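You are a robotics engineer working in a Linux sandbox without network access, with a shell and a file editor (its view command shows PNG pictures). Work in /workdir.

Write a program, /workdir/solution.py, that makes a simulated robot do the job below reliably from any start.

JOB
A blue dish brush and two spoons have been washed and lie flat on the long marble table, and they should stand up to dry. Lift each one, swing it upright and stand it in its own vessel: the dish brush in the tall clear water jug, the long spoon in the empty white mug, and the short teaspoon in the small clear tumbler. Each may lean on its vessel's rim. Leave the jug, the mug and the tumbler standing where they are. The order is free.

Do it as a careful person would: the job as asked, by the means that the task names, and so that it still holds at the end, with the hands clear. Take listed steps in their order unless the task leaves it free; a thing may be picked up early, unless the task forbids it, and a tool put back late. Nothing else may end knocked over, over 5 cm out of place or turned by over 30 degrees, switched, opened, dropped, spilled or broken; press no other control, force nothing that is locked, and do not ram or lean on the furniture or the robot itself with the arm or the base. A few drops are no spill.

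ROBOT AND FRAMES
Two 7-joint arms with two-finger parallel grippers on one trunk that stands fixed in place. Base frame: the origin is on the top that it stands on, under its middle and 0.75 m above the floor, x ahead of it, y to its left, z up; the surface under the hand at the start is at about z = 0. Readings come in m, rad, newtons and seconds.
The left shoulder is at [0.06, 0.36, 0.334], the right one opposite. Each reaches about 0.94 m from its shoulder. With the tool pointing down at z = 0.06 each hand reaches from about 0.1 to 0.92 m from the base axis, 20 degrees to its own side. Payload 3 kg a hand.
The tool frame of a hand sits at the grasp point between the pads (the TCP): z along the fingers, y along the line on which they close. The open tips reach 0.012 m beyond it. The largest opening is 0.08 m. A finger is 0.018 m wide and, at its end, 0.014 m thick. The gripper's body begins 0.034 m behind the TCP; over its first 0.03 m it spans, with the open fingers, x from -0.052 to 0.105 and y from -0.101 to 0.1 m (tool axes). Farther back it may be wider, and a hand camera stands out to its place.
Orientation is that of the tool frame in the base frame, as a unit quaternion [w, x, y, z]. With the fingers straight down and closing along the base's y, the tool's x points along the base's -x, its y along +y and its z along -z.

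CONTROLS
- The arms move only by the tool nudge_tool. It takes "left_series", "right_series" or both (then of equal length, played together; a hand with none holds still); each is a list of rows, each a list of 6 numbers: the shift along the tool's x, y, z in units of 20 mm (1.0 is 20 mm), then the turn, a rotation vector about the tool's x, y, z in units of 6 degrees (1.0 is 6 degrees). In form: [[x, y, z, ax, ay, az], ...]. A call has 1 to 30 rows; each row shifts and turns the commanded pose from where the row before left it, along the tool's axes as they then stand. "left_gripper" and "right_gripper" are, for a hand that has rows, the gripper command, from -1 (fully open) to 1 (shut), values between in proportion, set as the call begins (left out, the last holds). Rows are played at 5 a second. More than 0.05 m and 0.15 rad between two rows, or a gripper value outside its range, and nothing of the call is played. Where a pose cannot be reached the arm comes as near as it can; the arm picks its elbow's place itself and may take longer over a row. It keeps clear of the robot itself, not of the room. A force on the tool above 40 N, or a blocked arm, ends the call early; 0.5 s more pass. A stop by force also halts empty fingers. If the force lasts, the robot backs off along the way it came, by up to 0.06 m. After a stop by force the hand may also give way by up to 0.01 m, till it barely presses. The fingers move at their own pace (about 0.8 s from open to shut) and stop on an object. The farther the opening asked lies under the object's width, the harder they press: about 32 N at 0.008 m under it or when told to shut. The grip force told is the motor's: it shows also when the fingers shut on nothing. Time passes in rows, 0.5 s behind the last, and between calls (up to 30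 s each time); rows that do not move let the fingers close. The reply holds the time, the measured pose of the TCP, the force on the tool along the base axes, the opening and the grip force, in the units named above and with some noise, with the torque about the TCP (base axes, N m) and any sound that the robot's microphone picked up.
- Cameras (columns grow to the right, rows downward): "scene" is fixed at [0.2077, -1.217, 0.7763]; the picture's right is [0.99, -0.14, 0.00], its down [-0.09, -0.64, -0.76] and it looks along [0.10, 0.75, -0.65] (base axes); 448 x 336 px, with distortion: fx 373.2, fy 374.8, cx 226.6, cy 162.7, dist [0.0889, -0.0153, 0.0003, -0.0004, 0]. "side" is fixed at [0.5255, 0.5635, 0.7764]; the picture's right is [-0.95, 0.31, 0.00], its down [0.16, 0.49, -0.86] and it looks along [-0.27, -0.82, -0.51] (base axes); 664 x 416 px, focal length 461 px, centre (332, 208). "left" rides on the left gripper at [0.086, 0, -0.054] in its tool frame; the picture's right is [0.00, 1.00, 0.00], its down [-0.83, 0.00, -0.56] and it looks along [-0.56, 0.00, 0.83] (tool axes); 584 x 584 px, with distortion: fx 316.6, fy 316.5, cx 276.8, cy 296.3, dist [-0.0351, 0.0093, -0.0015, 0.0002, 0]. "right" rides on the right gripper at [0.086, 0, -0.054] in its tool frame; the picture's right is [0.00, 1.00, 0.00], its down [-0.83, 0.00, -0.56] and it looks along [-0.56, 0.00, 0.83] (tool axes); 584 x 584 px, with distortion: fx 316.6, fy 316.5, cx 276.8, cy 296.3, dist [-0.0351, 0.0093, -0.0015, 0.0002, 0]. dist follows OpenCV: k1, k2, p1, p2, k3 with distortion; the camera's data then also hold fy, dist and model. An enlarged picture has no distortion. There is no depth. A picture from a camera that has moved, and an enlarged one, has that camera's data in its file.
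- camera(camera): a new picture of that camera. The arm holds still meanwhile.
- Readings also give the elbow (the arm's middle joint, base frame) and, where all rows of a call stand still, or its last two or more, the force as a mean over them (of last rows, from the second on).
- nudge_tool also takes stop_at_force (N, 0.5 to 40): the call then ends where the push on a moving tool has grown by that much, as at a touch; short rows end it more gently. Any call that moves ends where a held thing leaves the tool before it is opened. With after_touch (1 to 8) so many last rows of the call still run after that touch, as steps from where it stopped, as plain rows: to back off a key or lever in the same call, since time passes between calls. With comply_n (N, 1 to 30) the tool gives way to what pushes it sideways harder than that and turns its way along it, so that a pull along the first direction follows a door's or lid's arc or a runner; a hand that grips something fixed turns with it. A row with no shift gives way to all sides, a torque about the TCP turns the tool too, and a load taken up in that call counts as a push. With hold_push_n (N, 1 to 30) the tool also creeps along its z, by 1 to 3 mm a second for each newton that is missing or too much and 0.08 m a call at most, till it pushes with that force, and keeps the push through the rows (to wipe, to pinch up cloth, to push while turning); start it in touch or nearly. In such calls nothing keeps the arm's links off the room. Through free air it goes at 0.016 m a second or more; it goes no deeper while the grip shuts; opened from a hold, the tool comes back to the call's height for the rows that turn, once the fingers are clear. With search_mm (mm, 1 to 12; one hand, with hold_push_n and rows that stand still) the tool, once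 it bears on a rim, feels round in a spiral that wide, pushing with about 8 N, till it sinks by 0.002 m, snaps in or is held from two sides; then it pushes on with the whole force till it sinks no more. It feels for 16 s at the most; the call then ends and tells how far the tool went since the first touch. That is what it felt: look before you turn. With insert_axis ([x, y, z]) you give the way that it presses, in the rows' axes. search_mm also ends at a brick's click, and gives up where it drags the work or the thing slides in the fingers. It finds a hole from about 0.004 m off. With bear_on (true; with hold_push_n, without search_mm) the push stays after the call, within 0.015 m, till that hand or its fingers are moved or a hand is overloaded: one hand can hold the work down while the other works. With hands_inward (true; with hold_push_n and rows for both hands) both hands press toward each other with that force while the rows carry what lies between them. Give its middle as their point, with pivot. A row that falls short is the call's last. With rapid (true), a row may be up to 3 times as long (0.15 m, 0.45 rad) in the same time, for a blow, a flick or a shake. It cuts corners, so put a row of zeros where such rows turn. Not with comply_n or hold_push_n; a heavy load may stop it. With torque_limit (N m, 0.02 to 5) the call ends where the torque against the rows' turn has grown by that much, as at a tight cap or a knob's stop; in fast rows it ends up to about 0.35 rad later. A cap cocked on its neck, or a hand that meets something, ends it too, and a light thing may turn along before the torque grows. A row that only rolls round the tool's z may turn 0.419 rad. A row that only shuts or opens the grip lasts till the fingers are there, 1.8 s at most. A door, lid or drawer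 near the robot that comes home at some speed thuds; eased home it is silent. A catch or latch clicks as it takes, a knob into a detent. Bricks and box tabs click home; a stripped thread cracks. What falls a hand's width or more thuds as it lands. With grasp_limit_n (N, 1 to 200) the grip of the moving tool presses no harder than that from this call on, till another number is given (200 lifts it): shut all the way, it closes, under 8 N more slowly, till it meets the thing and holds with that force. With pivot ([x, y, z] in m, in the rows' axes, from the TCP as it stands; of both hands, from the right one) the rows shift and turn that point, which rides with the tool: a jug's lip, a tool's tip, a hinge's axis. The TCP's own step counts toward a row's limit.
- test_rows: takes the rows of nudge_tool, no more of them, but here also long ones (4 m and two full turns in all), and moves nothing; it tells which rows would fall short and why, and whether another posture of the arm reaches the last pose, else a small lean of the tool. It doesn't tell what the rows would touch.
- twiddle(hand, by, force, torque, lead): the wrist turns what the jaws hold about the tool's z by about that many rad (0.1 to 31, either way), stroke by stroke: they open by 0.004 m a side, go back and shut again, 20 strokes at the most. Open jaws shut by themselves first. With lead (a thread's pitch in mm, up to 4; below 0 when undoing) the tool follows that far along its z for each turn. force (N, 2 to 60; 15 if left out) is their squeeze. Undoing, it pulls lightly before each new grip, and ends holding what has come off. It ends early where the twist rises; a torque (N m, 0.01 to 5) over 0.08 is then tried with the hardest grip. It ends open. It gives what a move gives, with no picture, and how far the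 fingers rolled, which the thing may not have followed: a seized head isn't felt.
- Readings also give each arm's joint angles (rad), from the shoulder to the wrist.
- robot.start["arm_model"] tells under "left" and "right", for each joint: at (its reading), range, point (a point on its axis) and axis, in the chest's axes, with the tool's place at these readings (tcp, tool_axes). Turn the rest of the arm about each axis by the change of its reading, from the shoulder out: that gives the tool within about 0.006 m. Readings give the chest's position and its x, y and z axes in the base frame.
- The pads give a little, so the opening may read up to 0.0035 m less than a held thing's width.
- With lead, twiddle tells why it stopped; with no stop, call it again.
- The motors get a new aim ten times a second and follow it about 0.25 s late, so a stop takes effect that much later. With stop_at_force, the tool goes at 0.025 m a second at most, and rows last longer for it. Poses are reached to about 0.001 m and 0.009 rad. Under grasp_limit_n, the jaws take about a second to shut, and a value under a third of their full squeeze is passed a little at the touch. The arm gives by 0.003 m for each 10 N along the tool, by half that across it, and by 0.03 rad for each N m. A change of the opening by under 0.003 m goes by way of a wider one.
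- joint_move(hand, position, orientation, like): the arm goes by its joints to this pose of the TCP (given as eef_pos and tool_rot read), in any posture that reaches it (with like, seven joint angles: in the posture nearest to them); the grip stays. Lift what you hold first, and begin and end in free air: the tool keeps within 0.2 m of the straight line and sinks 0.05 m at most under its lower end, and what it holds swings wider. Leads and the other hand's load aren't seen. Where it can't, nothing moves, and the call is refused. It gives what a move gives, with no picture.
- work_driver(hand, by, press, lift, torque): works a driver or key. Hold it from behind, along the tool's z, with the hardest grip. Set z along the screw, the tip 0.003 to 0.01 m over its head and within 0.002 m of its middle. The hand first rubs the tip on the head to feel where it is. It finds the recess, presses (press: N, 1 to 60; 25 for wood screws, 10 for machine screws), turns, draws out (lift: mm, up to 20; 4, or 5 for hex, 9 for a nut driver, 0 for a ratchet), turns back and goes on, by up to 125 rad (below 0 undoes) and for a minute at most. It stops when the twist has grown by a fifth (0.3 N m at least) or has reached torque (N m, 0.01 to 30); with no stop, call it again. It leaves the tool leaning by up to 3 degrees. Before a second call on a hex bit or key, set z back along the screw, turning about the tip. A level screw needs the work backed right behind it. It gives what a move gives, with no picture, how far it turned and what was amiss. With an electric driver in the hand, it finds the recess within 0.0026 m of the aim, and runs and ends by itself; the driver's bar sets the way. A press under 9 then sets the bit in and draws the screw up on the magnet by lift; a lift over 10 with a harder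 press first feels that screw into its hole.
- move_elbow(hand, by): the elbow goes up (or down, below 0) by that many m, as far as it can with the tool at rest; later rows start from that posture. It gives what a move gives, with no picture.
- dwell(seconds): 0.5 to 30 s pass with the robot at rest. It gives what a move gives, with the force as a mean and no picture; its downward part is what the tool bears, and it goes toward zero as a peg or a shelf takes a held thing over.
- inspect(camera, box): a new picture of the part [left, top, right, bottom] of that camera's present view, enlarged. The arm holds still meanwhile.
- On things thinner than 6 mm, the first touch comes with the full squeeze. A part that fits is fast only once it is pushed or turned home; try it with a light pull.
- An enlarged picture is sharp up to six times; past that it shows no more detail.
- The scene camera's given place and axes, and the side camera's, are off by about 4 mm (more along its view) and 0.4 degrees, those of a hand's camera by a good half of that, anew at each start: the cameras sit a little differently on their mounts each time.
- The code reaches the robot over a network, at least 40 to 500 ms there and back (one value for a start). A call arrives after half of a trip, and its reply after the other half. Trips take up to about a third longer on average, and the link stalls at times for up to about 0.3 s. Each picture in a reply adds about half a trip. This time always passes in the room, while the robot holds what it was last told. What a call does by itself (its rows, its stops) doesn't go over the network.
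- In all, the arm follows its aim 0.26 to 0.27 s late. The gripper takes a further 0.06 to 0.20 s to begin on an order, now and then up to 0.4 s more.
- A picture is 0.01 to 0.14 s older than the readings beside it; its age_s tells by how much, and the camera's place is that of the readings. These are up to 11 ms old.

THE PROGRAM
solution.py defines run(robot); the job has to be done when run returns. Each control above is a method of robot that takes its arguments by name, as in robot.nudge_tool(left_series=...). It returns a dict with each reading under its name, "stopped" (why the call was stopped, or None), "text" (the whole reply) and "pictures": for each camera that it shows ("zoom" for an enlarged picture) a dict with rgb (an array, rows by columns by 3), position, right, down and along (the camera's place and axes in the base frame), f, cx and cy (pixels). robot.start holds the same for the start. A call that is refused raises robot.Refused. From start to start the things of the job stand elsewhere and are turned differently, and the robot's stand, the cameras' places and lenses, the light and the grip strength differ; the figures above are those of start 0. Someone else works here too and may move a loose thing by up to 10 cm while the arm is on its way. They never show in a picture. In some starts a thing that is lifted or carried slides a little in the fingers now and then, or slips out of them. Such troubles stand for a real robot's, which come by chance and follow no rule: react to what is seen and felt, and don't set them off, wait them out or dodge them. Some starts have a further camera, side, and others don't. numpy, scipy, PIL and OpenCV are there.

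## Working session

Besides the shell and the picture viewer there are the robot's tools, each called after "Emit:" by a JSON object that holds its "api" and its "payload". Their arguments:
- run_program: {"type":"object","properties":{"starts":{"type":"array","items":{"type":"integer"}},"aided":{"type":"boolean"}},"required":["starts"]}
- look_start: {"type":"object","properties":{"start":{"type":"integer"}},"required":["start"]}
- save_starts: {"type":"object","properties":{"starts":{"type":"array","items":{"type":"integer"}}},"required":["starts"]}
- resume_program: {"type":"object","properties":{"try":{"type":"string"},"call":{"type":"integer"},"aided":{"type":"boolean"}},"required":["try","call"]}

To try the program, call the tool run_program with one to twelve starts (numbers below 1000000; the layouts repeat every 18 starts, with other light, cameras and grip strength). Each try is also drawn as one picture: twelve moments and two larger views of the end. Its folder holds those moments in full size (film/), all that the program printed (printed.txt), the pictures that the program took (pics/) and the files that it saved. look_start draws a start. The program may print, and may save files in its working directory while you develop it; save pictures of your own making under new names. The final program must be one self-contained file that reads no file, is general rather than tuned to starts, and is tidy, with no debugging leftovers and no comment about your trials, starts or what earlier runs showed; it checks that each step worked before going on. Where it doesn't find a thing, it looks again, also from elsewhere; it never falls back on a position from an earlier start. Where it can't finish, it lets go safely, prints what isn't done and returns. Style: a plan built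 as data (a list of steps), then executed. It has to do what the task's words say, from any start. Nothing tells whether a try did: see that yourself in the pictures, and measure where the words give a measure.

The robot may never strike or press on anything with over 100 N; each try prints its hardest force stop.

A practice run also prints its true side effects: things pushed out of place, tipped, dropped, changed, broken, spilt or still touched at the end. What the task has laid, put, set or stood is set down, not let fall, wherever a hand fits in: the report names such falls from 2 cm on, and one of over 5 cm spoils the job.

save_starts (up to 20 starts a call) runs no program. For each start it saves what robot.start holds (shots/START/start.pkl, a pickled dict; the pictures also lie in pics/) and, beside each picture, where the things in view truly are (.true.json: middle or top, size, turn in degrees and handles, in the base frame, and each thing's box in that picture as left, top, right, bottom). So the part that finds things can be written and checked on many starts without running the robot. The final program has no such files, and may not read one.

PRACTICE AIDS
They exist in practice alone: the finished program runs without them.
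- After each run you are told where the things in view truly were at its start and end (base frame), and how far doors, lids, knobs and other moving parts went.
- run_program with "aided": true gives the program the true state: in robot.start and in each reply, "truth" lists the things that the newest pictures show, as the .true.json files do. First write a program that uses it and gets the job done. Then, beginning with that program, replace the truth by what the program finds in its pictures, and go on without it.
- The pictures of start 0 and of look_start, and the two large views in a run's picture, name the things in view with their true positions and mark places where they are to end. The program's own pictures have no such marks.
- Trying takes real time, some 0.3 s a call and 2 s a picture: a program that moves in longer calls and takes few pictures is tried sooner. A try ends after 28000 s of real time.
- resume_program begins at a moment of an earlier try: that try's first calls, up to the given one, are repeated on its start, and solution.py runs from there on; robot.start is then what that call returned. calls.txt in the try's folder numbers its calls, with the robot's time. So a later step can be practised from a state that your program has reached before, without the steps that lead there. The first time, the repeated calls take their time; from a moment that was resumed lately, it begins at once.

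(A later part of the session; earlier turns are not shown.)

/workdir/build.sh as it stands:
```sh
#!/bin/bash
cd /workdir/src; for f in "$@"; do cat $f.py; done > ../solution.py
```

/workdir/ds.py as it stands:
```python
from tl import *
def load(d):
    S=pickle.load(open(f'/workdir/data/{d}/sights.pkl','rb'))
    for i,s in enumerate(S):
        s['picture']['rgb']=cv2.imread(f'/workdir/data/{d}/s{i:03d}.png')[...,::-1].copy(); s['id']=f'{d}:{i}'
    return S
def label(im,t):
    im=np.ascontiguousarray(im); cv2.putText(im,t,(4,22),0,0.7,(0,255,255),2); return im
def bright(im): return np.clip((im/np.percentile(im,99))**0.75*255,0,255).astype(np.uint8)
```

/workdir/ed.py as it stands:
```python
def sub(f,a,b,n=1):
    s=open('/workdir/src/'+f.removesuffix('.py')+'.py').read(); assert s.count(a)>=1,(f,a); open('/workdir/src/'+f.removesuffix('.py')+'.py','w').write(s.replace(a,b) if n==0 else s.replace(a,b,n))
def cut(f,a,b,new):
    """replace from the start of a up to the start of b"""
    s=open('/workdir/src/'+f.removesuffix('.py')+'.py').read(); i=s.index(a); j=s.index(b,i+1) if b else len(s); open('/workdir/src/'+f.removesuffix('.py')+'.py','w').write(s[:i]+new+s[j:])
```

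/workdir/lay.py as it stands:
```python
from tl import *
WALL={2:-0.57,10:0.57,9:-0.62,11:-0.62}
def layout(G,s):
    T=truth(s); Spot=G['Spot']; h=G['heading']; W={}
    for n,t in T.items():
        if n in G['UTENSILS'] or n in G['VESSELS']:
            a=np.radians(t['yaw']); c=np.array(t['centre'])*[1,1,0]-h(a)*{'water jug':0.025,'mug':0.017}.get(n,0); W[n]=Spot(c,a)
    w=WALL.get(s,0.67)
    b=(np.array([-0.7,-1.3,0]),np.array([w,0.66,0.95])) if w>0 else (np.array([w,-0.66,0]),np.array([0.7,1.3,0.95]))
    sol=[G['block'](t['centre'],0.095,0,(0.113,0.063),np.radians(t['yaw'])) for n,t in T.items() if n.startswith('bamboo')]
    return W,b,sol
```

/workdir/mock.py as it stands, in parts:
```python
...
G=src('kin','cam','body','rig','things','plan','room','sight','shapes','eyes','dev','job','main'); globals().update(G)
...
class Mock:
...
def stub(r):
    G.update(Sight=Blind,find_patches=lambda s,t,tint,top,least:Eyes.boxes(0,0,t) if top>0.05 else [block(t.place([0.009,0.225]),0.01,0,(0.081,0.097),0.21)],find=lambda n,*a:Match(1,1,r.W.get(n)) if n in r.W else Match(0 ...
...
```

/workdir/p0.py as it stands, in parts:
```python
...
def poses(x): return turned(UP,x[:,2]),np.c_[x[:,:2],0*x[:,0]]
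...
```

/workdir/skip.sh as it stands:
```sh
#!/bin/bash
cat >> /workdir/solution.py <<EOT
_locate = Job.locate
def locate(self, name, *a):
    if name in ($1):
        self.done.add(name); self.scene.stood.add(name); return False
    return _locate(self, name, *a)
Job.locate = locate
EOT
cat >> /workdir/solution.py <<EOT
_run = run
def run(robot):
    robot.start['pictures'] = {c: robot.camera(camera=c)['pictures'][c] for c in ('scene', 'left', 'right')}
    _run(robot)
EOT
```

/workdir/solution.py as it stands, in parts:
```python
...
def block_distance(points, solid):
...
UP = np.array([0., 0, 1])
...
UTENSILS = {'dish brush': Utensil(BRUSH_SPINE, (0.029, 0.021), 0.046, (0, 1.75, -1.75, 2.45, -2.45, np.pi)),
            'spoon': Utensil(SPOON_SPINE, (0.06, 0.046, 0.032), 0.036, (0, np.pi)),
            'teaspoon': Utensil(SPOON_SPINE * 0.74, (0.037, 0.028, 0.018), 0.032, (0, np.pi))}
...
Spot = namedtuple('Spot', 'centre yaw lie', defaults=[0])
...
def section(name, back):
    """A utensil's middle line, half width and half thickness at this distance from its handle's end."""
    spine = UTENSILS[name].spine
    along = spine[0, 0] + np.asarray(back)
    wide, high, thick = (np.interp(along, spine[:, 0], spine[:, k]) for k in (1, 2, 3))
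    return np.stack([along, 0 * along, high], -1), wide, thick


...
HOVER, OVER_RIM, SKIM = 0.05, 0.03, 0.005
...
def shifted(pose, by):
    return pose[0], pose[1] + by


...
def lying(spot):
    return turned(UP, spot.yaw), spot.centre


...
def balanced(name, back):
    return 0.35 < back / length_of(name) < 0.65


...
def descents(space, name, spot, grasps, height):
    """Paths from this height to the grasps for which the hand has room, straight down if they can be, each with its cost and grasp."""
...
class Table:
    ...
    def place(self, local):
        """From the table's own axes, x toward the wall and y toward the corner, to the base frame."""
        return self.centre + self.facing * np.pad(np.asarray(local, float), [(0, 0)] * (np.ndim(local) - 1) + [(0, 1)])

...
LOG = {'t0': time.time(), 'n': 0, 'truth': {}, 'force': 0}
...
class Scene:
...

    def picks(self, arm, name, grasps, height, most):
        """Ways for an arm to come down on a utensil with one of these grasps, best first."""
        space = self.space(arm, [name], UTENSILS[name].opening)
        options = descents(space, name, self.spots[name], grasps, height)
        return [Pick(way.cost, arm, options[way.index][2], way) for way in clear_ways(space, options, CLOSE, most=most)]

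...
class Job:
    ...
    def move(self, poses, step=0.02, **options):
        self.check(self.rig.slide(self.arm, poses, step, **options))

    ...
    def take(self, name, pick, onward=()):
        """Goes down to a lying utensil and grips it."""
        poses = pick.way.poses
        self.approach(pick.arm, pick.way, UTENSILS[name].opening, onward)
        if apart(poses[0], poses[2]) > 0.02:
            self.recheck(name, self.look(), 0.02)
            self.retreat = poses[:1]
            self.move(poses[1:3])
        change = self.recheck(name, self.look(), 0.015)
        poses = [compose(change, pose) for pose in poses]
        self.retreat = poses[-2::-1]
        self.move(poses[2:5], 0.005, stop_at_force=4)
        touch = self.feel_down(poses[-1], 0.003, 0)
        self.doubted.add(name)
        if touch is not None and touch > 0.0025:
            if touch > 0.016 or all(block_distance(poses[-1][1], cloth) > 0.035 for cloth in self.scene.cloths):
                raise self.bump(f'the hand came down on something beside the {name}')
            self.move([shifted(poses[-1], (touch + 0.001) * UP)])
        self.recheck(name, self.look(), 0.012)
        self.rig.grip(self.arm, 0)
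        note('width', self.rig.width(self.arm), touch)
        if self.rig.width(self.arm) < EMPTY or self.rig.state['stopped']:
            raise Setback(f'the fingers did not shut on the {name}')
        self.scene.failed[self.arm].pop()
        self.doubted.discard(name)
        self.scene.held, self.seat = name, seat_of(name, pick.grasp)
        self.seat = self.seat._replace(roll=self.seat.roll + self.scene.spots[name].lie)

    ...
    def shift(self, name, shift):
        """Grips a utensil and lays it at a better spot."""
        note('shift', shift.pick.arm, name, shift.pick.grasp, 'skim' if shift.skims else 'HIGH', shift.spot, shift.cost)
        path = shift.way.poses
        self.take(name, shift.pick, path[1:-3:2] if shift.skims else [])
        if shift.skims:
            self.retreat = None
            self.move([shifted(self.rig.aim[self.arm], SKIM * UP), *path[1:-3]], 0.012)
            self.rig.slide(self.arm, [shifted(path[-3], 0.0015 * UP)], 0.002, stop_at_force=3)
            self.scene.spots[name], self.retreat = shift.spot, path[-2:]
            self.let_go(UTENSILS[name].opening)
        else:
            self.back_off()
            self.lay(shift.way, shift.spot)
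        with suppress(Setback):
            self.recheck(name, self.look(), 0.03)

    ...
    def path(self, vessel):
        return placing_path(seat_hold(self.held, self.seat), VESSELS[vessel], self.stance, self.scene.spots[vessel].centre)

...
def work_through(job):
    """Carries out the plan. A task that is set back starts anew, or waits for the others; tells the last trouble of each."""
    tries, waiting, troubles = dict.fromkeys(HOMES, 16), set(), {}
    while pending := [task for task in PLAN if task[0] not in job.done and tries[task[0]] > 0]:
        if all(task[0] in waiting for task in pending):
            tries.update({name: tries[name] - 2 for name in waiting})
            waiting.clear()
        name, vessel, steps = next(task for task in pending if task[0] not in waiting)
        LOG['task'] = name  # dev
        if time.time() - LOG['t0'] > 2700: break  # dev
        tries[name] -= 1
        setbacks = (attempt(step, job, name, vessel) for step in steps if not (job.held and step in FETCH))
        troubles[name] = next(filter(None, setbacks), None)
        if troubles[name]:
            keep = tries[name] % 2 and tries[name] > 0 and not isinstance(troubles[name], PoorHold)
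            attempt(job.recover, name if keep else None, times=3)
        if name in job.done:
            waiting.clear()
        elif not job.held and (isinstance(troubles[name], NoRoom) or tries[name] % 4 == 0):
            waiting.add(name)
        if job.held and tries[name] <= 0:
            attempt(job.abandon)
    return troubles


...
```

View /workdir/runs/045_start340/film.png

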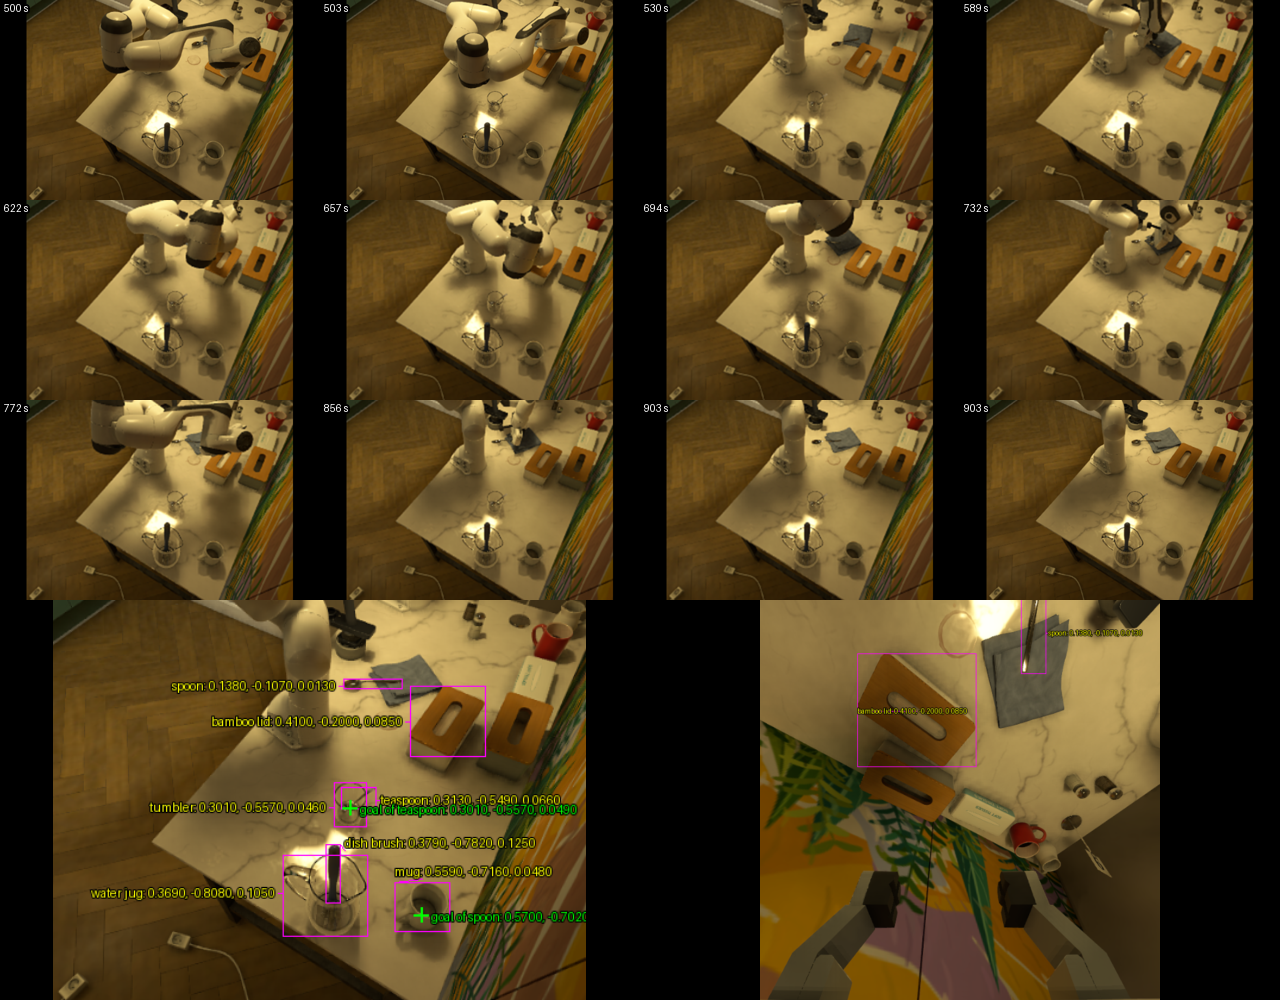

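```bash
cd /workdir; export OMP_NUM_THREADS=1; cat > e_.py <<'EOF'
from ed import *
sub('job','''    def picks(self, arm, name, grasps, height, most):
        """Ways for an arm to come down on a utensil with one of these grasps, best first."""
        space = self.space(arm, [name], UTENSILS[name].opening)
''','''    def by_cloth(self, point, gap):
        return any(block_distance(point * [1, 1, 0], cloth) < gap for cloth in self.cloths)

    def picks(self, arm, name, grasps, height, most):
        """Ways for an arm to come down on a utensil with one of these grasps, best first. On a cloth, only the handle's raised part will do."""
        space, (rot, pos) = self.space(arm, [name], UTENSILS[name].opening), lying(self.spots[name])
        grasps = [grasp for grasp in grasps if balanced(name, grasp.back) or not self.by_cloth(pos + rot @ section(name, grasp.back)[0], 0.025)]
''')
sub('job','''            if touch > 0.016 or all(block_distance(poses[-1][1], cloth) > 0.035 for cloth in self.scene.cloths):
''','''            if touch > 0.016 or not self.scene.by_cloth(poses[-1][1], 0.04):
''')
sub('job','(touch + 0.001) * UP)])','(touch + 0.0045) * UP)])')
sub('job','''            self.retreat = None
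            self.move([shifted(self.rig.aim[self.arm], SKIM * UP), *path[1:-3]], 0.012)
''','''            self.retreat, aim = None, self.rig.aim[self.arm]
            self.move([shifted(aim, SKIM * UP), *(shifted(pose, (aim[1] - path[0][1]) * UP) for pose in path[1:-3])], 0.012)
''')
EOF
python3 e_.py; python3 mock.py 16 | cut -c1-300; ./build.sh kin cam body rig things plan room sight shapes eyes dev job main; ./skip.sh "'teaspoon','dish brush'"; sed -i "s/dict.fromkeys(HOMES, 16)/dict.fromkeys(HOMES, 4)/" solution.py
```

```text
16 ++++++++++++++++++++a-a+b++++a done 3 {'j': 119, 'c': 46, 'n': 72} 23s shift left spoon (1.825, 0.038, 0.576, 1.0, 0.0) ski | shift right brush (0.7, 0.119, -0.349, -1.0, 0.0) sk [] 
```

Emit:
{"api": "resume_program", "payload": {"try": "043_start340", "call": 326, "aided": true}}

```text
start 340: the program crashed; ended at 566 s after 48 calls; force stops 0; side effects: none; picture: runs/046_start340/film.png
truly, at the start (base frame, m): dish brush middle [0.144, -0.763, 0.02], turned -82.0 degrees; water jug middle [0.369, -0.808, 0.105], turned -168.0 degrees; spoon middle [0.079, -0.18, 0.009], turned 178.0 degrees; mug middle [0.559, -0.716, 0.048], turned -126.0 degrees; teaspoon middle [0.208, -0.373, 0.007], turned 143.0 degrees; tumbler middle [0.301, -0.557, 0.046], turned -145.0 degrees; bamboo lid middle [0.585, -0.13, 0.085], turned -88.0 degrees; bamboo lid middle [0.41, -0.2, 0.085], turned -93.0 degrees; tissue middle [0.407, -0.2, 0.068]
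truly, at the end (base frame, m): dish brush middle [0.379, -0.782, 0.125], turned -60.0 degrees; water jug middle [0.369, -0.808, 0.105], turned -168.0 degrees; spoon middle [0.247, -0.048, 0.013], turned -132.0 degrees; mug middle [0.559, -0.716, 0.048], turned -126.0 degrees; teaspoon middle [0.313, -0.549, 0.066], turned -145.0 degrees; tumbler middle [0.301, -0.557, 0.046], turned -145.0 degrees; microfibre cloth middle [0.29, 0.047, 0.007]; bamboo lid middle [0.41, -0.2, 0.085], turned -93.0 degrees; tissue middle [0.407, -0.2, 0.068]; tissue box middle [0.41, -0.2, 0.041], turned -93.0 degrees; salt shaker middle [0.33, 0.27, 0.044], turned -90.0 degrees; pepper shaker middle [0.28, 0.35, 0.044], turned -90.0 degrees
Traceback (most recent call last):
  File "solution.py", line 2046, in run
    _run(robot)
    ~~~~^^^^^^^
  File "solution.py", line 2033, in run
    troubles = dict.fromkeys(HOMES, unseen) if unseen else work_through(job)
                                                           ~~~~~~~~~~~~^^^^^
  File "solution.py", line 2016, in work_through
    troubles[name] = next(filter(None, setbacks), None)
                     ~~~~^^^^^^^^^^^^^^^^^^^^^^^^^^^^^^
  File "solution.py", line 2015, in <genexpr>
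    setbacks = (attempt(step, job, name, vessel) for step in steps if not (job.held and step in FETCH))
                ~~~~~~~^^^^^^^^^^^^^^^^^^^^^^^^^
  File "solution.py", line 1997, in attempt
    return step(*arguments)
  File "solution.py", line 1866, in make_room
    self.pick, inset = self.scene.lifting_pick(able, name), self.scene.inset(name, self.scene.spots[name])
                       ~~~~~~~~~~~~~~~~~~~~~~~^^^^^^^^^^^^
  File "solution.py", line 1370, in lifting_pick
    return next((pick for pick in picks if pick.cost < 10), None)
  File "solution.py", line 1370, in <genexpr>
    return next((pick for pick in picks if pick.cost < 10), None)
                                  ^^^^^
  File "solution.py", line 1369, in <genexpr>
    picks = (pick for arm, grasps in able.items() for pick in self.picks(arm, name, grasps, lift_height(name), 18))
                                                              ~~~~~~~~~~^^^^^^^^^^^^^^^^^^^^^^^^^^^^^^^^^^^^^^^^^^
  File "solution.py", line 1362, in picks
    options = descents(space, name, self.spots[name], grasps, height)
  File "solution.py", line 766, in descents
    roomy = sorted(np.flatnonzero(room_along(space, [[pose] for pose in poses], CLOSE) > 0), key=lambda i: grasps[i].cost)
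                                  ~~~~~~~~~~^^^^^^^^^^^^^^^^^^^^^^^^^^^^^^^^^^^^^^^^^^
  File "solution.py", line 721, in room_along
    return space.hand_gap(rot.reshape(-1, 3, 3), pos.reshape(-1, 3), margin).reshape(len(paths), -1).min(1)
           ~~~~~~~~~~~~~~~~~~~~~~~~~~~~~~~~~~~~~~~~~~~~~~~~~~~~~~~~~~~~~~~~~~~~~~~~~^^^^^^^^^^^^^^^^
ValueError: cannot reshape array of size 0 into shape (0,newaxis)
```

```bash
cd /workdir; export OMP_NUM_THREADS=1; cat > e_.py <<'EOF'
from ed import *
sub('job','options = descents(space, name, self.spots[name], grasps, height)','options = descents(space, name, self.spots[name], grasps, height) if grasps else []')
EOF
python3 e_.py; cat > r10.py <<'EOF'
from mock import *
for a in sys.argv[1:]:
    k,name,x,y,yaw=a.split(','); name={'s':'spoon','t':'teaspoon','b':'dish brush'}[name]
    G['RT']=[]; r=Mock(int(k)); r.W[name]=Spot(r.table.place([float(x),float(y)]),np.radians(float(yaw))); stub(r); G['spy']=lambda r:r; G['find_table']=lambda s:r.table; LOG['t0']=time.time(); LOG['loud']=1
    out=io.StringIO()
    with contextlib.redirect_stdout(out): G['run'](r)
    L=out.getvalue().split('\n'); print(a,len(r.done),' | '.join(' '.join(l.split()[3:]).split('Spot')[0][:62] for l in L if any(w in l for w in ('] shift','] drag ','] lift','SETB'))),flush=True)
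EOF
(python3 r10.py 16,s,-0.043,0.132,-132 0,t,0,0.22,30 6,b,0,0.2,100 > /tmp/o1 & python3 r10.py 5,s,0.02,0.25,10 8,t,-0.08,0.15,170 12,s,0.1,0.2,80 > /tmp/o2; wait); cat /tmp/o1 /tmp/o2;  ./build.sh kin cam body rig things plan room sight shapes eyes dev job main; ./skip.sh "'teaspoon','dish brush'"; sed -i "s/dict.fromkeys(HOMES, 16)/dict.fromkeys(HOMES, 4)/" solution.py
```

```text
16,s,-0.043,0.132,-132 3 lift right teaspoon (1.0, 0.037, 0.681, 1.0, 0.0) 3.733 | shift left spoon (0.2, 0.091, 0.0, 1.0, 0.0) skim  | lift right spoon (0.0, 0.06, 0.785, 1.0, 0.0) 2.685 | shift right dish brush (0.7, 0.119, -0.349, -1.0, 0.0) skim  | lift right dish brush (0.0, 0.029, 0.785, 1.0, 0.0) 2.548
0,t,0,0.22,30 3 shift right teaspoon (1.925, 0.056, 0.576, 1.0, 0.209) HIGH  | lift right teaspoon (0.0, 0.037, 0.785, 1.0, 0.0) 0.617 | shift left spoon (0.1, 0.076, -0.0, -1.0, 0.0) skim  | lift right spoon (0.0, 0.06, 0.785, 1.0, 0.0) 1.694 | shift right dish brush (0.6, 0.099, 0.349, -1.0, 0.0) skim  | lift right dish brush (0.0, 0.029, 0.785, 1.0, 0.0) 2.528
6,b,0,0.2,100 3 shift right teaspoon (1.625, 0.042, 0.785, 1.0, 0.0) skim  | lift right teaspoon (0.0, 0.037, 0.785, 1.0, 0.0) 0.581 | shift left spoon (0.45, 0.091, 0.175, 1.0, 0.0) skim  | lift right spoon (0.0, 0.06, 0.785, 1.0, 0.0) 2.155 | shift left dish brush (0.6, 0.099, 0.349, -1.0, 0.0) HIGH  | lift right dish brush (0.0, 0.029, 0.785, 1.0, 0.0) 2.606
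5,s,0.02,0.25,10 2 shift right teaspoon (0.1, 0.056, 0.0, 1.0, 0.0) skim  | lift right teaspoon (0.0, 0.037, 0.785, 1.0, 0.0) 2.488 | SETBACK there is no room to lift the spoon | shift left dish brush (0.35, 0.099, 0.175, -1.0, 0.0) skim  | lift right dish brush (0.0, 0.029, 0.785, 1.0, 0.0) 1.946 | SETBACK there is no room to lift the spoon | SETBACK there is no room to lift the spoon | SETBACK there is no room to lift the spoon | SETBACK there is no room to lift the spoon | SETBACK there is no room to lift the spoon | SETBACK there is no room to lift the spoon
8,t,-0.08,0.15,170 3 SETBACK the teaspoon is better left till there is more room | shift right spoon (0.1, 0.076, -0.0, -1.0, 0.0) skim  | lift right spoon (0.0, 0.06, 0.785, 1.0, 0.0) 2.444 | shift right teaspoon (0.2, 0.067, -0.0, -1.0, 0.0) skim  | lift right teaspoon (0.0, 0.037, 0.785, 1.0, 0.0) 1.736 | shift right dish brush (0.35, 0.099, -0.175, -1.0, 0.0) skim  | lift right dish brush (0.0, 0.029, 0.785, 1.0, 0.0) 2.19
12,s,0.1,0.2,80 3 drag left teaspoon 3.935 [-0.029 -0.223 0.034] [-0.538 -0.64 - | lift left teaspoon (0.0, 0.037, 0.785, 1.0, 0.0) 1.656 | shift right spoon (1.35, 0.076, 0.175, 1.0, -0.209) HIGH  | lift right spoon (0.0, 0.06, 0.785, 1.0, 0.0) 0.754 | shift right dish brush (0.7, 0.119, -0.349, -1.0, 0.0) skim  | lift right dish brush (0.0, 0.029, 0.785, 1.0, 0.0) 2.855
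```

Emit:
{"api": "resume_program", "payload": {"try": "043_start340", "call": 326, "aided": true}}

```text
start 340: the program ran to its end; ended at 672 s after 113 calls; force stops 0; side effects: none; picture: runs/047_start340/film.png
truly, at the start (base frame, m): dish brush middle [0.144, -0.763, 0.02], turned -82.0 degrees; water jug middle [0.369, -0.808, 0.105], turned -168.0 degrees; spoon middle [0.079, -0.18, 0.009], turned 178.0 degrees; mug middle [0.559, -0.716, 0.048], turned -126.0 degrees; teaspoon middle [0.208, -0.373, 0.007], turned 143.0 degrees; tumbler middle [0.301, -0.557, 0.046], turned -145.0 degrees; bamboo lid middle [0.585, -0.13, 0.085], turned -88.0 degrees; bamboo lid middle [0.41, -0.2, 0.085], turned -93.0 degrees; tissue middle [0.407, -0.2, 0.068]
truly, at the end (base frame, m): dish brush middle [0.379, -0.782, 0.125], turned -60.0 degrees; water jug middle [0.369, -0.808, 0.105], turned -168.0 degrees; spoon middle [0.576, -0.728, 0.083], turned 103.0 degrees; mug middle [0.559, -0.716, 0.048], turned -126.0 degrees; teaspoon middle [0.313, -0.549, 0.066], turned -145.0 degrees; tumbler middle [0.301, -0.557, 0.046], turned -145.0 degrees; bamboo lid middle [0.41, -0.2, 0.085], turned -93.0 degrees
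The teaspoon stands in the tumbler.
The spoon stands in the mug.
The dish brush stands in the water jug.
```

```bash
cd /workdir; python3 final.py; cp solution.py final_v2.py; cp -r src src_v13; diff final_v1.py solution.py | grep '^>' | cut -c1-190; python3 -c "import runpy; runpy.run_path('solution.py')"; grep -nE "note\(|LOG|truth|open\(|# dev" solution.py
```

```text
unused in lift {'vessel'}
1977 lines, longest 164 ; over 150: 11
> class PoorHold(Setback):
>     """What the hand holds has to be put down and gripped anew."""
> 
> 
> BOX, CLOTH = dict(tint=[0.12, 0.3], top=0.09, least=0.11), dict(tint=[-0.02, -0.11], top=0.006, least=0.07)
> 
> 
> def find_patches(sights, table, tint, top, least):
>     """Solids for flat-topped things of this height and at least this width: where every picture shows their tint, and that cannot be the floor."""
>     step = 0.005
>         tinted = (sight.tint() / tint > 1).all(-1).astype(np.float32)
>         votes, weights = votes + weight * sight.sample(tinted, cells), weights + weight
>     patches = cv2.morphologyEx((votes > 0.62 * weights).astype(np.uint8), cv2.MORPH_OPEN, np.ones((4, 4)))
>     for outline in cv2.findContours(patches, cv2.RETR_EXTERNAL, cv2.CHAIN_APPROX_SIMPLE)[0]:
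>         if min(size) * step > least:
>     for turn in range(4) if name in SPOONS else (0, 1, 3):  # of the brush only the handle shows, which looks alike upside down
> BRINK = 0.13  # what lies nearer to the table's edge is moved inward before it is lifted
>         self.rig, self.table, self.clutter, self.cloths = rig, None, [], []
>     def by_cloth(self, point, gap):
>         return any(block_distance(point * [1, 1, 0], cloth) < gap for cloth in self.cloths)
> 
>         """Ways for an arm to come down on a utensil with one of these grasps, best first. On a cloth, only the handle's raised part will do."""
>         space, (rot, pos) = self.space(arm, [name], UTENSILS[name].opening), lying(self.spots[name])
>         grasps = [grasp for grasp in grasps if balanced(name, grasp.back) or not self.by_cloth(pos + rot @ section(name, grasp.back)[0], 0.025)]
>         options = descents(space, name, self.spots[name], grasps, height) if grasps else []
>         """For moves of a lying utensil: its gap to all else along the way, save a cloth that it leaves, and the room for a hand over it at the end."""
>         gaps = [block_distance(points, cloth) for cloth in self.cloths]
>         gaps = [np.where((gap < gap[0] - 0.003) | (share == 1), gap, 1) for gap in gaps]
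>         gaps += [block_distance(points, solid) for solid in self.solids([name, self.held])]
>         clear = np.min([*gaps, self.table.inset(points) + 0.01, rod_distance(points, *MAST[3][:2]) - MAST[3][2]], (0, 3))
>     def shifting(self, able, name, inset):
>         """A pick anywhere on a utensil, and a way to take it to a better spot at least this far from the edge: skimming the table if it can be."""
>         goals = [goal for goal in self.free_spots(able, name)
>                  if apart(lying(goal.spot), lying(self.spots[name])) > 0.008 and self.inset(name, goal.spot) > inset]
>         self.put_off, self.regrips = Counter(), Counter()
>         boxes, scene.cloths = (find_patches(fixed + sights, scene.table, **kind) for kind in (BOX, CLOTH))
>         scene.clutter = [*boxes, block(scene.table.place([0.16, Table.OPEN + 0.22]), 0.27, 0, (0.22, 0.22))]
>                     self.scene.stood.discard(name)
>         if name == 'teaspoon' and 'spoon' in self.doubted - self.done:  # or else the long spoon could be taken for it
>             self.locate('spoon', [], 4, scene.spots.get('spoon'))
>     def check_hold(self, clear=True):
>         """A spoon that has rolled onto its edge, or anything that shows poorly, does not tell how it sits: a few times it is gripped anew."""
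>         if (self.rig.width(self.arm) < ON_EDGE or not clear) and self.regrips[self.held] < 4:
>             self.regrips[self.held] += 1
>             raise PoorHold(f'the {self.held} sits badly in the fingers')
> 
>         self.check_hold()
>         self.check_hold(quality > 0.45)
>             if touch > 0.016 or not self.scene.by_cloth(poses[-1][1], 0.04):
>                 raise self.bump(f'the hand came down on something beside the {name}')
>             self.move([shifted(poses[-1], (touch + 0.0045) * UP)])
>             self.retreat, aim = None, self.rig.aim[self.arm]
>             self.move([shifted(aim, SKIM * UP), *(shifted(pose, (aim[1] - path[0][1]) * UP) for pose in path[1:-3])], 0.012)
>             self.pick, inset = self.scene.lifting_pick(able, name), self.scene.inset(name, self.scene.spots[name])
>             if self.pick and inset > BRINK:
>             shift = self.scene.shifting(able, name, inset + 0.02 if self.pick else -np.inf)
>             stuck = self.pick and not (shift and shift.skims)
>             if stuck and inset > 0.7 * BRINK:
>             if not self.put_off[name] and (stuck or (shift and shift.cost > 24)):
>             elif self.pick:
>                 return
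>         self.check_hold()
>             keep = tries[name] % 2 and tries[name] > 0 and not isinstance(troubles[name], PoorHold)
>             attempt(job.recover, name if keep else None, times=3)
```

Emit:
{"api": "run_program", "payload": {"starts": [409,410,411,412,413,414,415,416,417,418,419,420]}}

```text
start 409: the program ran to its end; ended at 764 s after 471 calls; force stops 0; side effects: none; picture: runs/048_start409/film.png
truly, at the start (base frame, m): dish brush middle [0.163, -0.588, 0.02], turned 56.0 degrees; water jug middle [0.404, -0.509, 0.105], turned -134.0 degrees; spoon middle [0.109, -0.198, 0.009], turned 82.0 degrees; mug middle [0.547, -0.203, 0.048], turned 92.0 degrees; teaspoon middle [-0.014, -0.106, 0.007], turned 20.0 degrees; tumbler middle [0.387, -0.314, 0.046], turned 105.0 degrees; bamboo lid middle [0.41, 0.0, 0.085], turned -93.0 degrees; bamboo lid middle [0.585, 0.07, 0.085], turned -88.0 degrees; tissue middle [0.407, 0.0, 0.068]
truly, at the end (base frame, m): dish brush middle [0.437, -0.466, 0.126], turned -117.0 degrees; water jug middle [0.404, -0.509, 0.105], turned -134.0 degrees; spoon middle [0.528, -0.24, 0.083], turned 52.0 degrees; mug middle [0.547, -0.203, 0.048], turned 92.0 degrees; teaspoon middle [0.167, -0.082, 0.007], turned -125.0 degrees; tumbler middle [0.387, -0.314, 0.046], turned 105.0 degrees
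Not done: the teaspoon is not in the tumbler, as there is no room for the hand over the tumbler.
The spoon stands in the mug.
The dish brush stands in the water jug.

start 410: the program ran to its end; ended at 454 s after 291 calls; force stops 0; side effects: none; picture: runs/048_start410/film.png
truly, at the start (base frame, m): dish brush middle [0.33, -0.377, 0.02], turned 68.0 degrees; water jug middle [0.563, -0.44, 0.105], turned -140.0 degrees; spoon middle [0.108, -0.139, 0.009], turned -11.0 degrees; mug middle [0.573, -0.225, 0.048], turned 136.0 degrees; teaspoon middle [0.14, 0.058, 0.007], turned -26.0 degrees; tumbler middle [0.365, -0.181, 0.046], turned -52.0 degrees
truly, at the end (base frame, m): dish brush middle [0.573, -0.451, 0.126], turned 72.0 degrees; water jug middle [0.563, -0.44, 0.105], turned -140.0 degrees; spoon middle [0.602, -0.26, 0.083], turned 121.0 degrees; mug middle [0.573, -0.225, 0.048], turned 136.0 degrees; teaspoon middle [0.357, -0.171, 0.067], turned -47.0 degrees; tumbler middle [0.365, -0.181, 0.046], turned -52.0 degrees
The teaspoon stands in the tumbler.
The spoon stands in the mug.
The dish brush stands in the water jug.

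start 411: the program ran to its end; ended at 474 s after 279 calls; force stops 0; side effects: none; picture: runs/048_start411/film.png
truly, at the start (base frame, m): dish brush middle [0.06, -0.546, 0.02], turned -157.0 degrees; water jug middle [0.495, -0.691, 0.105], turned 19.0 degrees; spoon middle [0.245, -0.29, 0.009], turned 159.0 degrees; mug middle [0.567, -0.447, 0.048], turned -20.0 degrees; teaspoon middle [0.079, -0.161, 0.007], turned -34.0 degrees; tumbler middle [0.315, -0.439, 0.046], turned -50.0 degrees; bamboo lid middle [0.585, -0.03, 0.085], turned -88.0 degrees; bamboo lid middle [0.41, -0.1, 0.085], turned -93.0 degrees; tissue middle [0.407, -0.1, 0.068]
truly, at the end (base frame, m): dish brush middle [0.49, -0.679, 0.125], turned -133.0 degrees; water jug middle [0.495, -0.691, 0.105], turned 19.0 degrees; spoon middle [0.568, -0.421, 0.083], turned -130.0 degrees; mug middle [0.567, -0.447, 0.048], turned -19.0 degrees; teaspoon middle [0.303, -0.445, 0.067], turned 31.0 degrees; tumbler middle [0.315, -0.439, 0.046], turned -50.0 degrees
The teaspoon stands in the tumbler.
The spoon stands in the mug.
The dish brush stands in the water jug.

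start 412: the program ran to its end; ended at 554 s after 332 calls; force stops 0; side effects: none; picture: runs/048_start412/film.png
truly, at the start (base frame, m): dish brush middle [0.144, -0.763, 0.02], turned -82.0 degrees; water jug middle [0.369, -0.808, 0.105], turned -168.0 degrees; spoon middle [0.079, -0.18, 0.009], turned 178.0 degrees; mug middle [0.559, -0.716, 0.048], turned -126.0 degrees; teaspoon middle [0.208, -0.373, 0.007], turned 143.0 degrees; tumbler middle [0.301, -0.557, 0.046], turned -145.0 degrees
truly, at the end (base frame, m): dish brush middle [0.377, -0.78, 0.126], turned -60.0 degrees; water jug middle [0.369, -0.808, 0.105], turned -168.0 degrees; spoon middle [0.569, -0.729, 0.083], turned 98.0 degrees; mug middle [0.559, -0.716, 0.048], turned -126.0 degrees; teaspoon middle [0.314, -0.562, 0.066], turned 151.0 degrees; tumbler middle [0.301, -0.557, 0.046], turned -145.0 degrees
The teaspoon stands in the tumbler.
The spoon stands in the mug.
The dish brush stands in the water jug.

start 413: the program ran to its end; ended at 502 s after 321 calls; force stops 0; side effects: none; picture: runs/048_start413/film.png
truly, at the start (base frame, m): dish brush middle [0.167, -0.639, 0.02], turned -114.0 degrees; water jug middle [0.543, -0.706, 0.105], turned 68.0 degrees; spoon middle [0.203, -0.048, 0.009], turned 13.0 degrees; mug middle [0.578, -0.406, 0.048], turned -102.0 degrees; teaspoon middle [0.109, -0.202, 0.007], turned -104.0 degrees; tumbler middle [0.325, -0.498, 0.046], turned -106.0 degrees; bamboo lid middle [0.41, -0.1, 0.085], turned -93.0 degrees; tissue middle [0.407, -0.1, 0.068]
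truly, at the end (base frame, m): dish brush middle [0.51, -0.742, 0.126], turned 28.0 degrees; water jug middle [0.543, -0.706, 0.105], turned 68.0 degrees; spoon middle [0.599, -0.368, 0.082], turned -129.0 degrees; mug middle [0.578, -0.406, 0.048], turned -102.0 degrees; teaspoon middle [0.321, -0.486, 0.068], turned -73.0 degrees; tumbler middle [0.325, -0.498, 0.046], turned -106.0 degrees
The teaspoon stands in the tumbler.
The spoon stands in the mug.
The dish brush stands in the water jug.

start 414: the program ran to its end; ended at 506 s after 320 calls; force stops 0; side effects: none; picture: runs/048_start414/film.png
truly, at the start (base frame, m): dish brush middle [0.211, -0.695, 0.02], turned -42.0 degrees; water jug middle [0.461, -0.672, 0.105], turned 49.0 degrees; spoon middle [0.222, -0.05, 0.009], turned 9.0 degrees; mug middle [0.61, -0.465, 0.048], turned 72.0 degrees; teaspoon middle [0.167, -0.152, 0.007], turned 26.0 degrees; tumbler middle [0.413, -0.396, 0.046], turned -134.0 degrees; bamboo lid middle [0.585, -0.03, 0.085], turned -88.0 degrees; bamboo lid middle [0.41, -0.1, 0.085], turned -93.0 degrees; tissue middle [0.407, -0.1, 0.068]; tissue box middle [0.585, -0.03, 0.041], turned -88.0 degrees; tissue box middle [0.41, -0.1, 0.041], turned -93.0 degrees
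truly, at the end (base frame, m): dish brush middle [0.451, -0.664, 0.125], turned -108.0 degrees; water jug middle [0.461, -0.672, 0.105], turned 49.0 degrees; spoon middle [0.622, -0.502, 0.083], turned 130.0 degrees; mug middle [0.61, -0.465, 0.048], turned 72.0 degrees; teaspoon middle [0.402, -0.388, 0.068], turned -19.0 degrees; tumbler middle [0.413, -0.396, 0.046], turned -134.0 degrees
The teaspoon stands in the tumbler.
The spoon stands in the mug.
The dish brush stands in the water jug.

start 415: the program ran to its end; ended at 519 s after 350 calls; force stops 0; side effects: none; picture: runs/048_start415/film.png
truly, at the start (base frame, m): dish brush middle [0.141, -0.559, 0.02], turned -116.0 degrees; water jug middle [0.588, -0.756, 0.105], turned -164.0 degrees; spoon middle [0.085, -0.131, 0.009], turned 163.0 degrees; mug middle [0.611, -0.503, 0.048], turned -41.0 degrees; teaspoon middle [0.054, -0.277, 0.007], turned -176.0 degrees; tumbler middle [0.431, -0.384, 0.046], turned 12.0 degrees; bamboo lid middle [0.585, -0.13, 0.085], turned -88.0 degrees; bamboo lid middle [0.41, -0.2, 0.085], turned -93.0 degrees; tissue middle [0.407, -0.2, 0.068]; tissue box middle [0.585, -0.13, 0.041], turned -88.0 degrees; tissue box middle [0.41, -0.2, 0.041], turned -93.0 degrees
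truly, at the end (base frame, m): dish brush middle [0.593, -0.768, 0.125], turned 49.0 degrees; water jug middle [0.588, -0.756, 0.105], turned -164.0 degrees; spoon middle [0.615, -0.471, 0.083], turned -135.0 degrees; mug middle [0.611, -0.503, 0.048], turned -41.0 degrees; teaspoon middle [0.427, -0.372, 0.067], turned -67.0 degrees; tumbler middle [0.431, -0.384, 0.046], turned 12.0 degrees
The teaspoon stands in the tumbler.
The spoon stands in the mug.
The dish brush stands in the water jug.

start 416: the program ran to its end; ended at 1292 s after 797 calls; force stops 6, the hardest at 49 N; side effects: jug was pushed out of place; picture: runs/048_start416/film.png
truly, at the start (base frame, m): dish brush middle [-0.19, 0.306, 0.02], turned 94.0 degrees; water jug middle [-0.296, 0.542, 0.105], turned 179.0 degrees; spoon middle [-0.021, 0.158, 0.009], turned 48.0 degrees; mug middle [-0.342, 0.391, 0.048], turned 8.0 degrees; teaspoon middle [-0.066, 0.366, 0.007], turned 129.0 degrees; tumbler middle [-0.467, 0.185, 0.046], turned -173.0 degrees
truly, at the end (base frame, m): dish brush middle [-0.266, 0.469, 0.127], turned -93.0 degrees; water jug middle [-0.282, 0.461, 0.105], turned 120.0 degrees; spoon middle [-0.377, 0.408, 0.083], turned -68.0 degrees; mug middle [-0.347, 0.383, 0.048], turned -4.0 degrees; teaspoon middle [-0.48, 0.183, 0.067], turned -1.0 degrees; tumbler middle [-0.467, 0.185, 0.046], turned -173.0 degrees
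The teaspoon stands in the tumbler.
The spoon stands in the mug.
The dish brush stands in the water jug.

start 417: the program ran to its end; ended at 447 s after 287 calls; force stops 0; side effects: none; picture: runs/048_start417/film.png
truly, at the start (base frame, m): dish brush middle [0.243, -0.19, 0.02], turned 19.0 degrees; water jug middle [0.383, -0.389, 0.105], turned 1.0 degrees; spoon middle [0.148, 0.179, 0.009], turned 113.0 degrees; mug middle [0.598, -0.259, 0.048], turned 163.0 degrees; teaspoon middle [0.05, -0.136, 0.007], turned 90.0 degrees; tumbler middle [0.268, -0.014, 0.046], turned -67.0 degrees
truly, at the end (base frame, m): dish brush middle [0.374, -0.413, 0.126], turned 120.0 degrees; water jug middle [0.383, -0.389, 0.105], turned 1.0 degrees; spoon middle [0.641, -0.256, 0.083], turned -173.0 degrees; mug middle [0.598, -0.259, 0.048], turned 163.0 degrees; teaspoon middle [0.258, -0.006, 0.067], turned -36.0 degrees; tumbler middle [0.268, -0.014, 0.046], turned -67.0 degrees
The teaspoon stands in the tumbler.
The spoon stands in the mug.
The dish brush stands in the water jug.

start 418: the program ran to its end; ended at 598 s after 336 calls; force stops 0; side effects: none; picture: runs/048_start418/film.png
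truly, at the start (base frame, m): dish brush middle [0.287, -0.19, 0.02], turned 81.0 degrees; water jug middle [0.592, -0.351, 0.105], turned 174.0 degrees; spoon middle [0.042, 0.146, 0.009], turned -33.0 degrees; mug middle [0.59, -0.071, 0.048], turned -101.0 degrees; teaspoon middle [0.162, -0.035, 0.007], turned 106.0 degrees; tumbler middle [0.351, 0.031, 0.046], turned -54.0 degrees; bamboo lid middle [0.585, 0.32, 0.085], turned -88.0 degrees; bamboo lid middle [0.41, 0.25, 0.085], turned -93.0 degrees; tissue middle [0.407, 0.25, 0.068]
truly, at the end (base frame, m): dish brush middle [0.588, -0.366, 0.127], turned 16.0 degrees; water jug middle [0.592, -0.351, 0.105], turned 174.0 degrees; spoon middle [0.591, -0.027, 0.083], turned -89.0 degrees; mug middle [0.59, -0.071, 0.048], turned -101.0 degrees; teaspoon middle [0.339, 0.027, 0.067], turned 23.0 degrees; tumbler middle [0.351, 0.031, 0.046], turned -54.0 degrees
The teaspoon stands in the tumbler.
The spoon stands in the mug.
The dish brush stands in the water jug.

start 419: the program ran to its end; ended at 552 s after 314 calls; force stops 1, the hardest at 40 N; side effects: none; picture: runs/048_start419/film.png
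truly, at the start (base frame, m): dish brush middle [0.247, -0.348, 0.02], turned -116.0 degrees; water jug middle [0.537, -0.422, 0.105], turned -44.0 degrees; spoon middle [0.109, 0.131, 0.009], turned 74.0 degrees; mug middle [0.426, -0.222, 0.048], turned 174.0 degrees; teaspoon middle [0.242, -0.133, 0.007], turned 113.0 degrees; tumbler middle [0.47, -0.083, 0.046], turned -79.0 degrees; bamboo lid middle [0.585, 0.17, 0.085], turned -88.0 degrees; bamboo lid middle [0.41, 0.1, 0.085], turned -93.0 degrees; tissue middle [0.407, 0.1, 0.068]; tissue box middle [0.585, 0.17, 0.041], turned -88.0 degrees; tissue box middle [0.41, 0.1, 0.041], turned -93.0 degrees
truly, at the end (base frame, m): dish brush middle [0.519, -0.38, 0.124], turned -89.0 degrees; water jug middle [0.537, -0.422, 0.105], turned -44.0 degrees; spoon middle [0.424, -0.241, 0.082], turned 41.0 degrees; mug middle [0.426, -0.222, 0.048], turned 174.0 degrees; teaspoon middle [0.461, -0.074, 0.067], turned -50.0 degrees; tumbler middle [0.47, -0.083, 0.046], turned -79.0 degrees
The teaspoon stands in the tumbler.
The spoon stands in the mug.
The dish brush stands in the water jug.

start 420: the program ran to its end; ended at 641 s after 339 calls; force stops 0; side effects: none; picture: runs/048_start420/film.png
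truly, at the start (base frame, m): dish brush middle [0.227, -0.58, 0.02], turned -11.0 degrees; water jug middle [0.55, -0.779, 0.105], turned -155.0 degrees; spoon middle [0.231, -0.183, 0.009], turned 142.0 degrees; mug middle [0.603, -0.595, 0.048], turned 48.0 degrees; teaspoon middle [-0.065, -0.462, 0.007], turned 81.0 degrees; tumbler middle [0.413, -0.441, 0.046], turned -122.0 degrees; bamboo lid middle [0.41, -0.2, 0.085], turned -93.0 degrees; tissue middle [0.406, -0.2, 0.068]; bamboo lid middle [0.585, -0.13, 0.085], turned -88.0 degrees
truly, at the end (base frame, m): dish brush middle [0.583, -0.775, 0.133], turned 133.0 degrees; water jug middle [0.55, -0.779, 0.105], turned -155.0 degrees; spoon middle [0.616, -0.6, 0.083], turned -169.0 degrees; mug middle [0.603, -0.595, 0.048], turned 48.0 degrees; teaspoon middle [0.409, -0.455, 0.066], turned 62.0 degrees; tumbler middle [0.413, -0.441, 0.046], turned -122.0 degrees
The teaspoon stands in the tumbler.
The spoon stands in the mug.
The dish brush stands in the water jug.
```

```bash
cd /workdir; ls runs/048_start416 runs/048_start416/film; ls runs/048_start416/pics | wc -l; ls runs/048_start416/pics | head -8; head -5 runs/048_start416/calls.txt; grep -viE "^[0-9]+ [0-9.]+ s (nudge_tool|camera|joint_move|test_rows|inspect)$" runs/048_start416/calls.txt | head -20; cat runs/048_start416/pics/$(ls runs/048_start416/pics | grep json | sed -n 20p)
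```

```text
runs/048_start416:
calls.txt
film
film.png
pics
printed.txt
solution.py

runs/048_start416/film:
00_0s.png
01_34s.png
02_95s.png
03_143s.png
04_199s.png
05_317s.png
06_438s.png
07_671s.png
08_784s.png
09_920s.png
10_1134s.png
11_1292s.png
314
000_left.json
000_left.png
000_right.json
000_right.png
000_scene.json
000_scene.png
000_side.json
000_side.png
1 2.5 s joint_move
2 4.7 s joint_move
3 6.6 s joint_move
4 9.0 s joint_move
5 10.7 s joint_move
{"position": [-0.026, 0.567, 0.1818], "right": [-0.8224, -0.0405, 0.5675], "down": [-0.2746, 0.9019, -0.3334], "along": [-0.4984, -0.43, -0.7528], "f": 1713.7, "cx": 506.4, "cy": 731.8, "age_s": 0.129}
```

View /workdir/runs/048_start416/film.png

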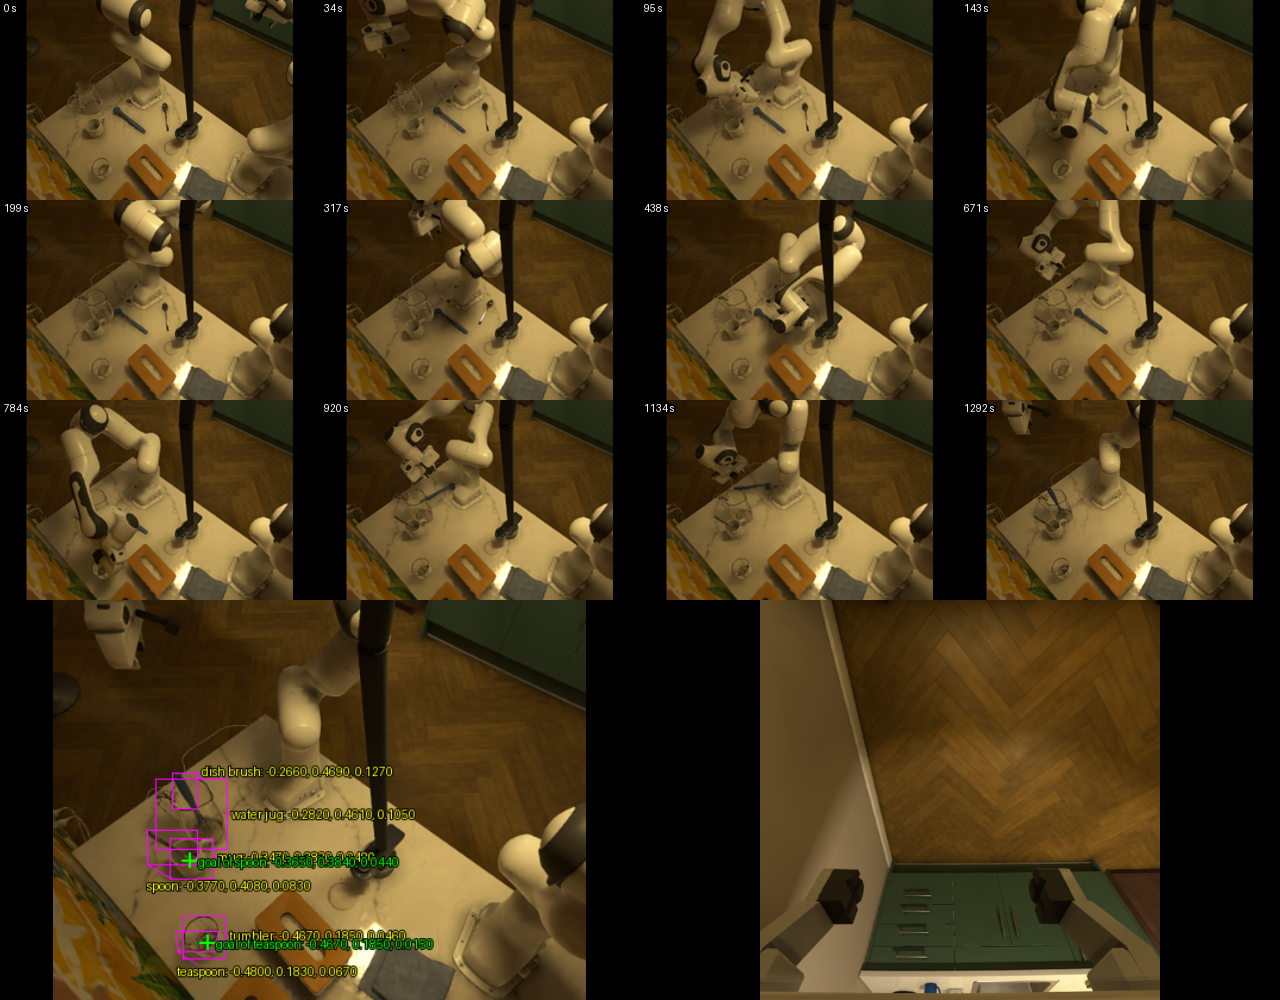

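```bash
cd /workdir; awk '$2>80 && $2<205 {printf "%s:%s%s ", $1,$2,substr($4,1,1)}' runs/048_start416/calls.txt; echo; ls runs/048_start416/pics | grep png | sed -n 12,40p | tr '\n' ' '; cat > r11.py <<'EOF'
from p0 import *
import glob
fs=sorted(glob.glob(f'runs/{sys.argv[1]}/pics/*.png')); a,b=int(sys.argv[2]),int(sys.argv[3])
ims=[label(cv2.resize(bright(cv2.imread(f)[...,::-1].copy()),(320,320),interpolation=cv2.INTER_AREA),os.path.basename(f)[:5]) for f in fs if a<=int(os.path.basename(f)[:3])<=b]
while len(ims)%4: ims.append(0*ims[0])
cv2.imwrite('/tmp/a.png',np.vstack([np.hstack(ims[i:i+4]) for i in range(0,len(ims),4)])[...,::-1])
EOF
```

```text
50:82.3j 51:83.8j 52:85.0j 53:85.2c 54:85.9i 55:95.3n 56:97.0j 57:98.6j 58:99.9j 59:101.1j 60:102.5j 61:103.8j 62:104.0t 63:104.2c 64:104.9i 65:109.1n 66:109.4c 67:110.2i 68:112.3n 69:113.4n 70:114.5n 71:121.3n 72:122.7n 73:124.2n 74:126.0j 75:127.6j 76:127.8c 77:131.2j 78:132.6j 79:134.9j 80:136.3j 81:137.8j 82:139.3j 83:139.5c 84:140.2i 85:142.7j 86:144.1j 87:145.7j 88:147.1j 89:147.3c 90:149.9j 91:151.4j 92:153.2j 93:153.4c 94:156.1j 95:157.7j 96:159.4j 97:159.6c 98:160.2i 99:162.4j 100:164.0j 101:164.2c 102:166.3j 103:167.6j 104:169.0j 105:169.2c 106:173.3j 107:174.8j 108:176.5j 109:178.2j 110:178.4c 111:181.9j 112:183.4j 113:184.9j 114:186.4j 115:188.3j 116:189.9j 117:191.0j 118:192.4j 119:194.0j 120:195.6j 121:197.2j 122:198.7j 123:198.9c 124:202.9j 125:203.1c 
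047_left.png 051_left.png 053_left.png 057_left.png 061_left.png 066_left.png 067_zoom.png 078_left.png 079_zoom.png 082_left.png 083_zoom.png 093_left.png 102_left.png 103_zoom.png 109_left.png 114_left.png 118_left.png 120_zoom.png 123_left.png 128_left.png 134_left.png 149_left.png 151_left.png 154_left.png 170_left.png 175_left.png 182_left.png 193_left.png 196_left.png 
```

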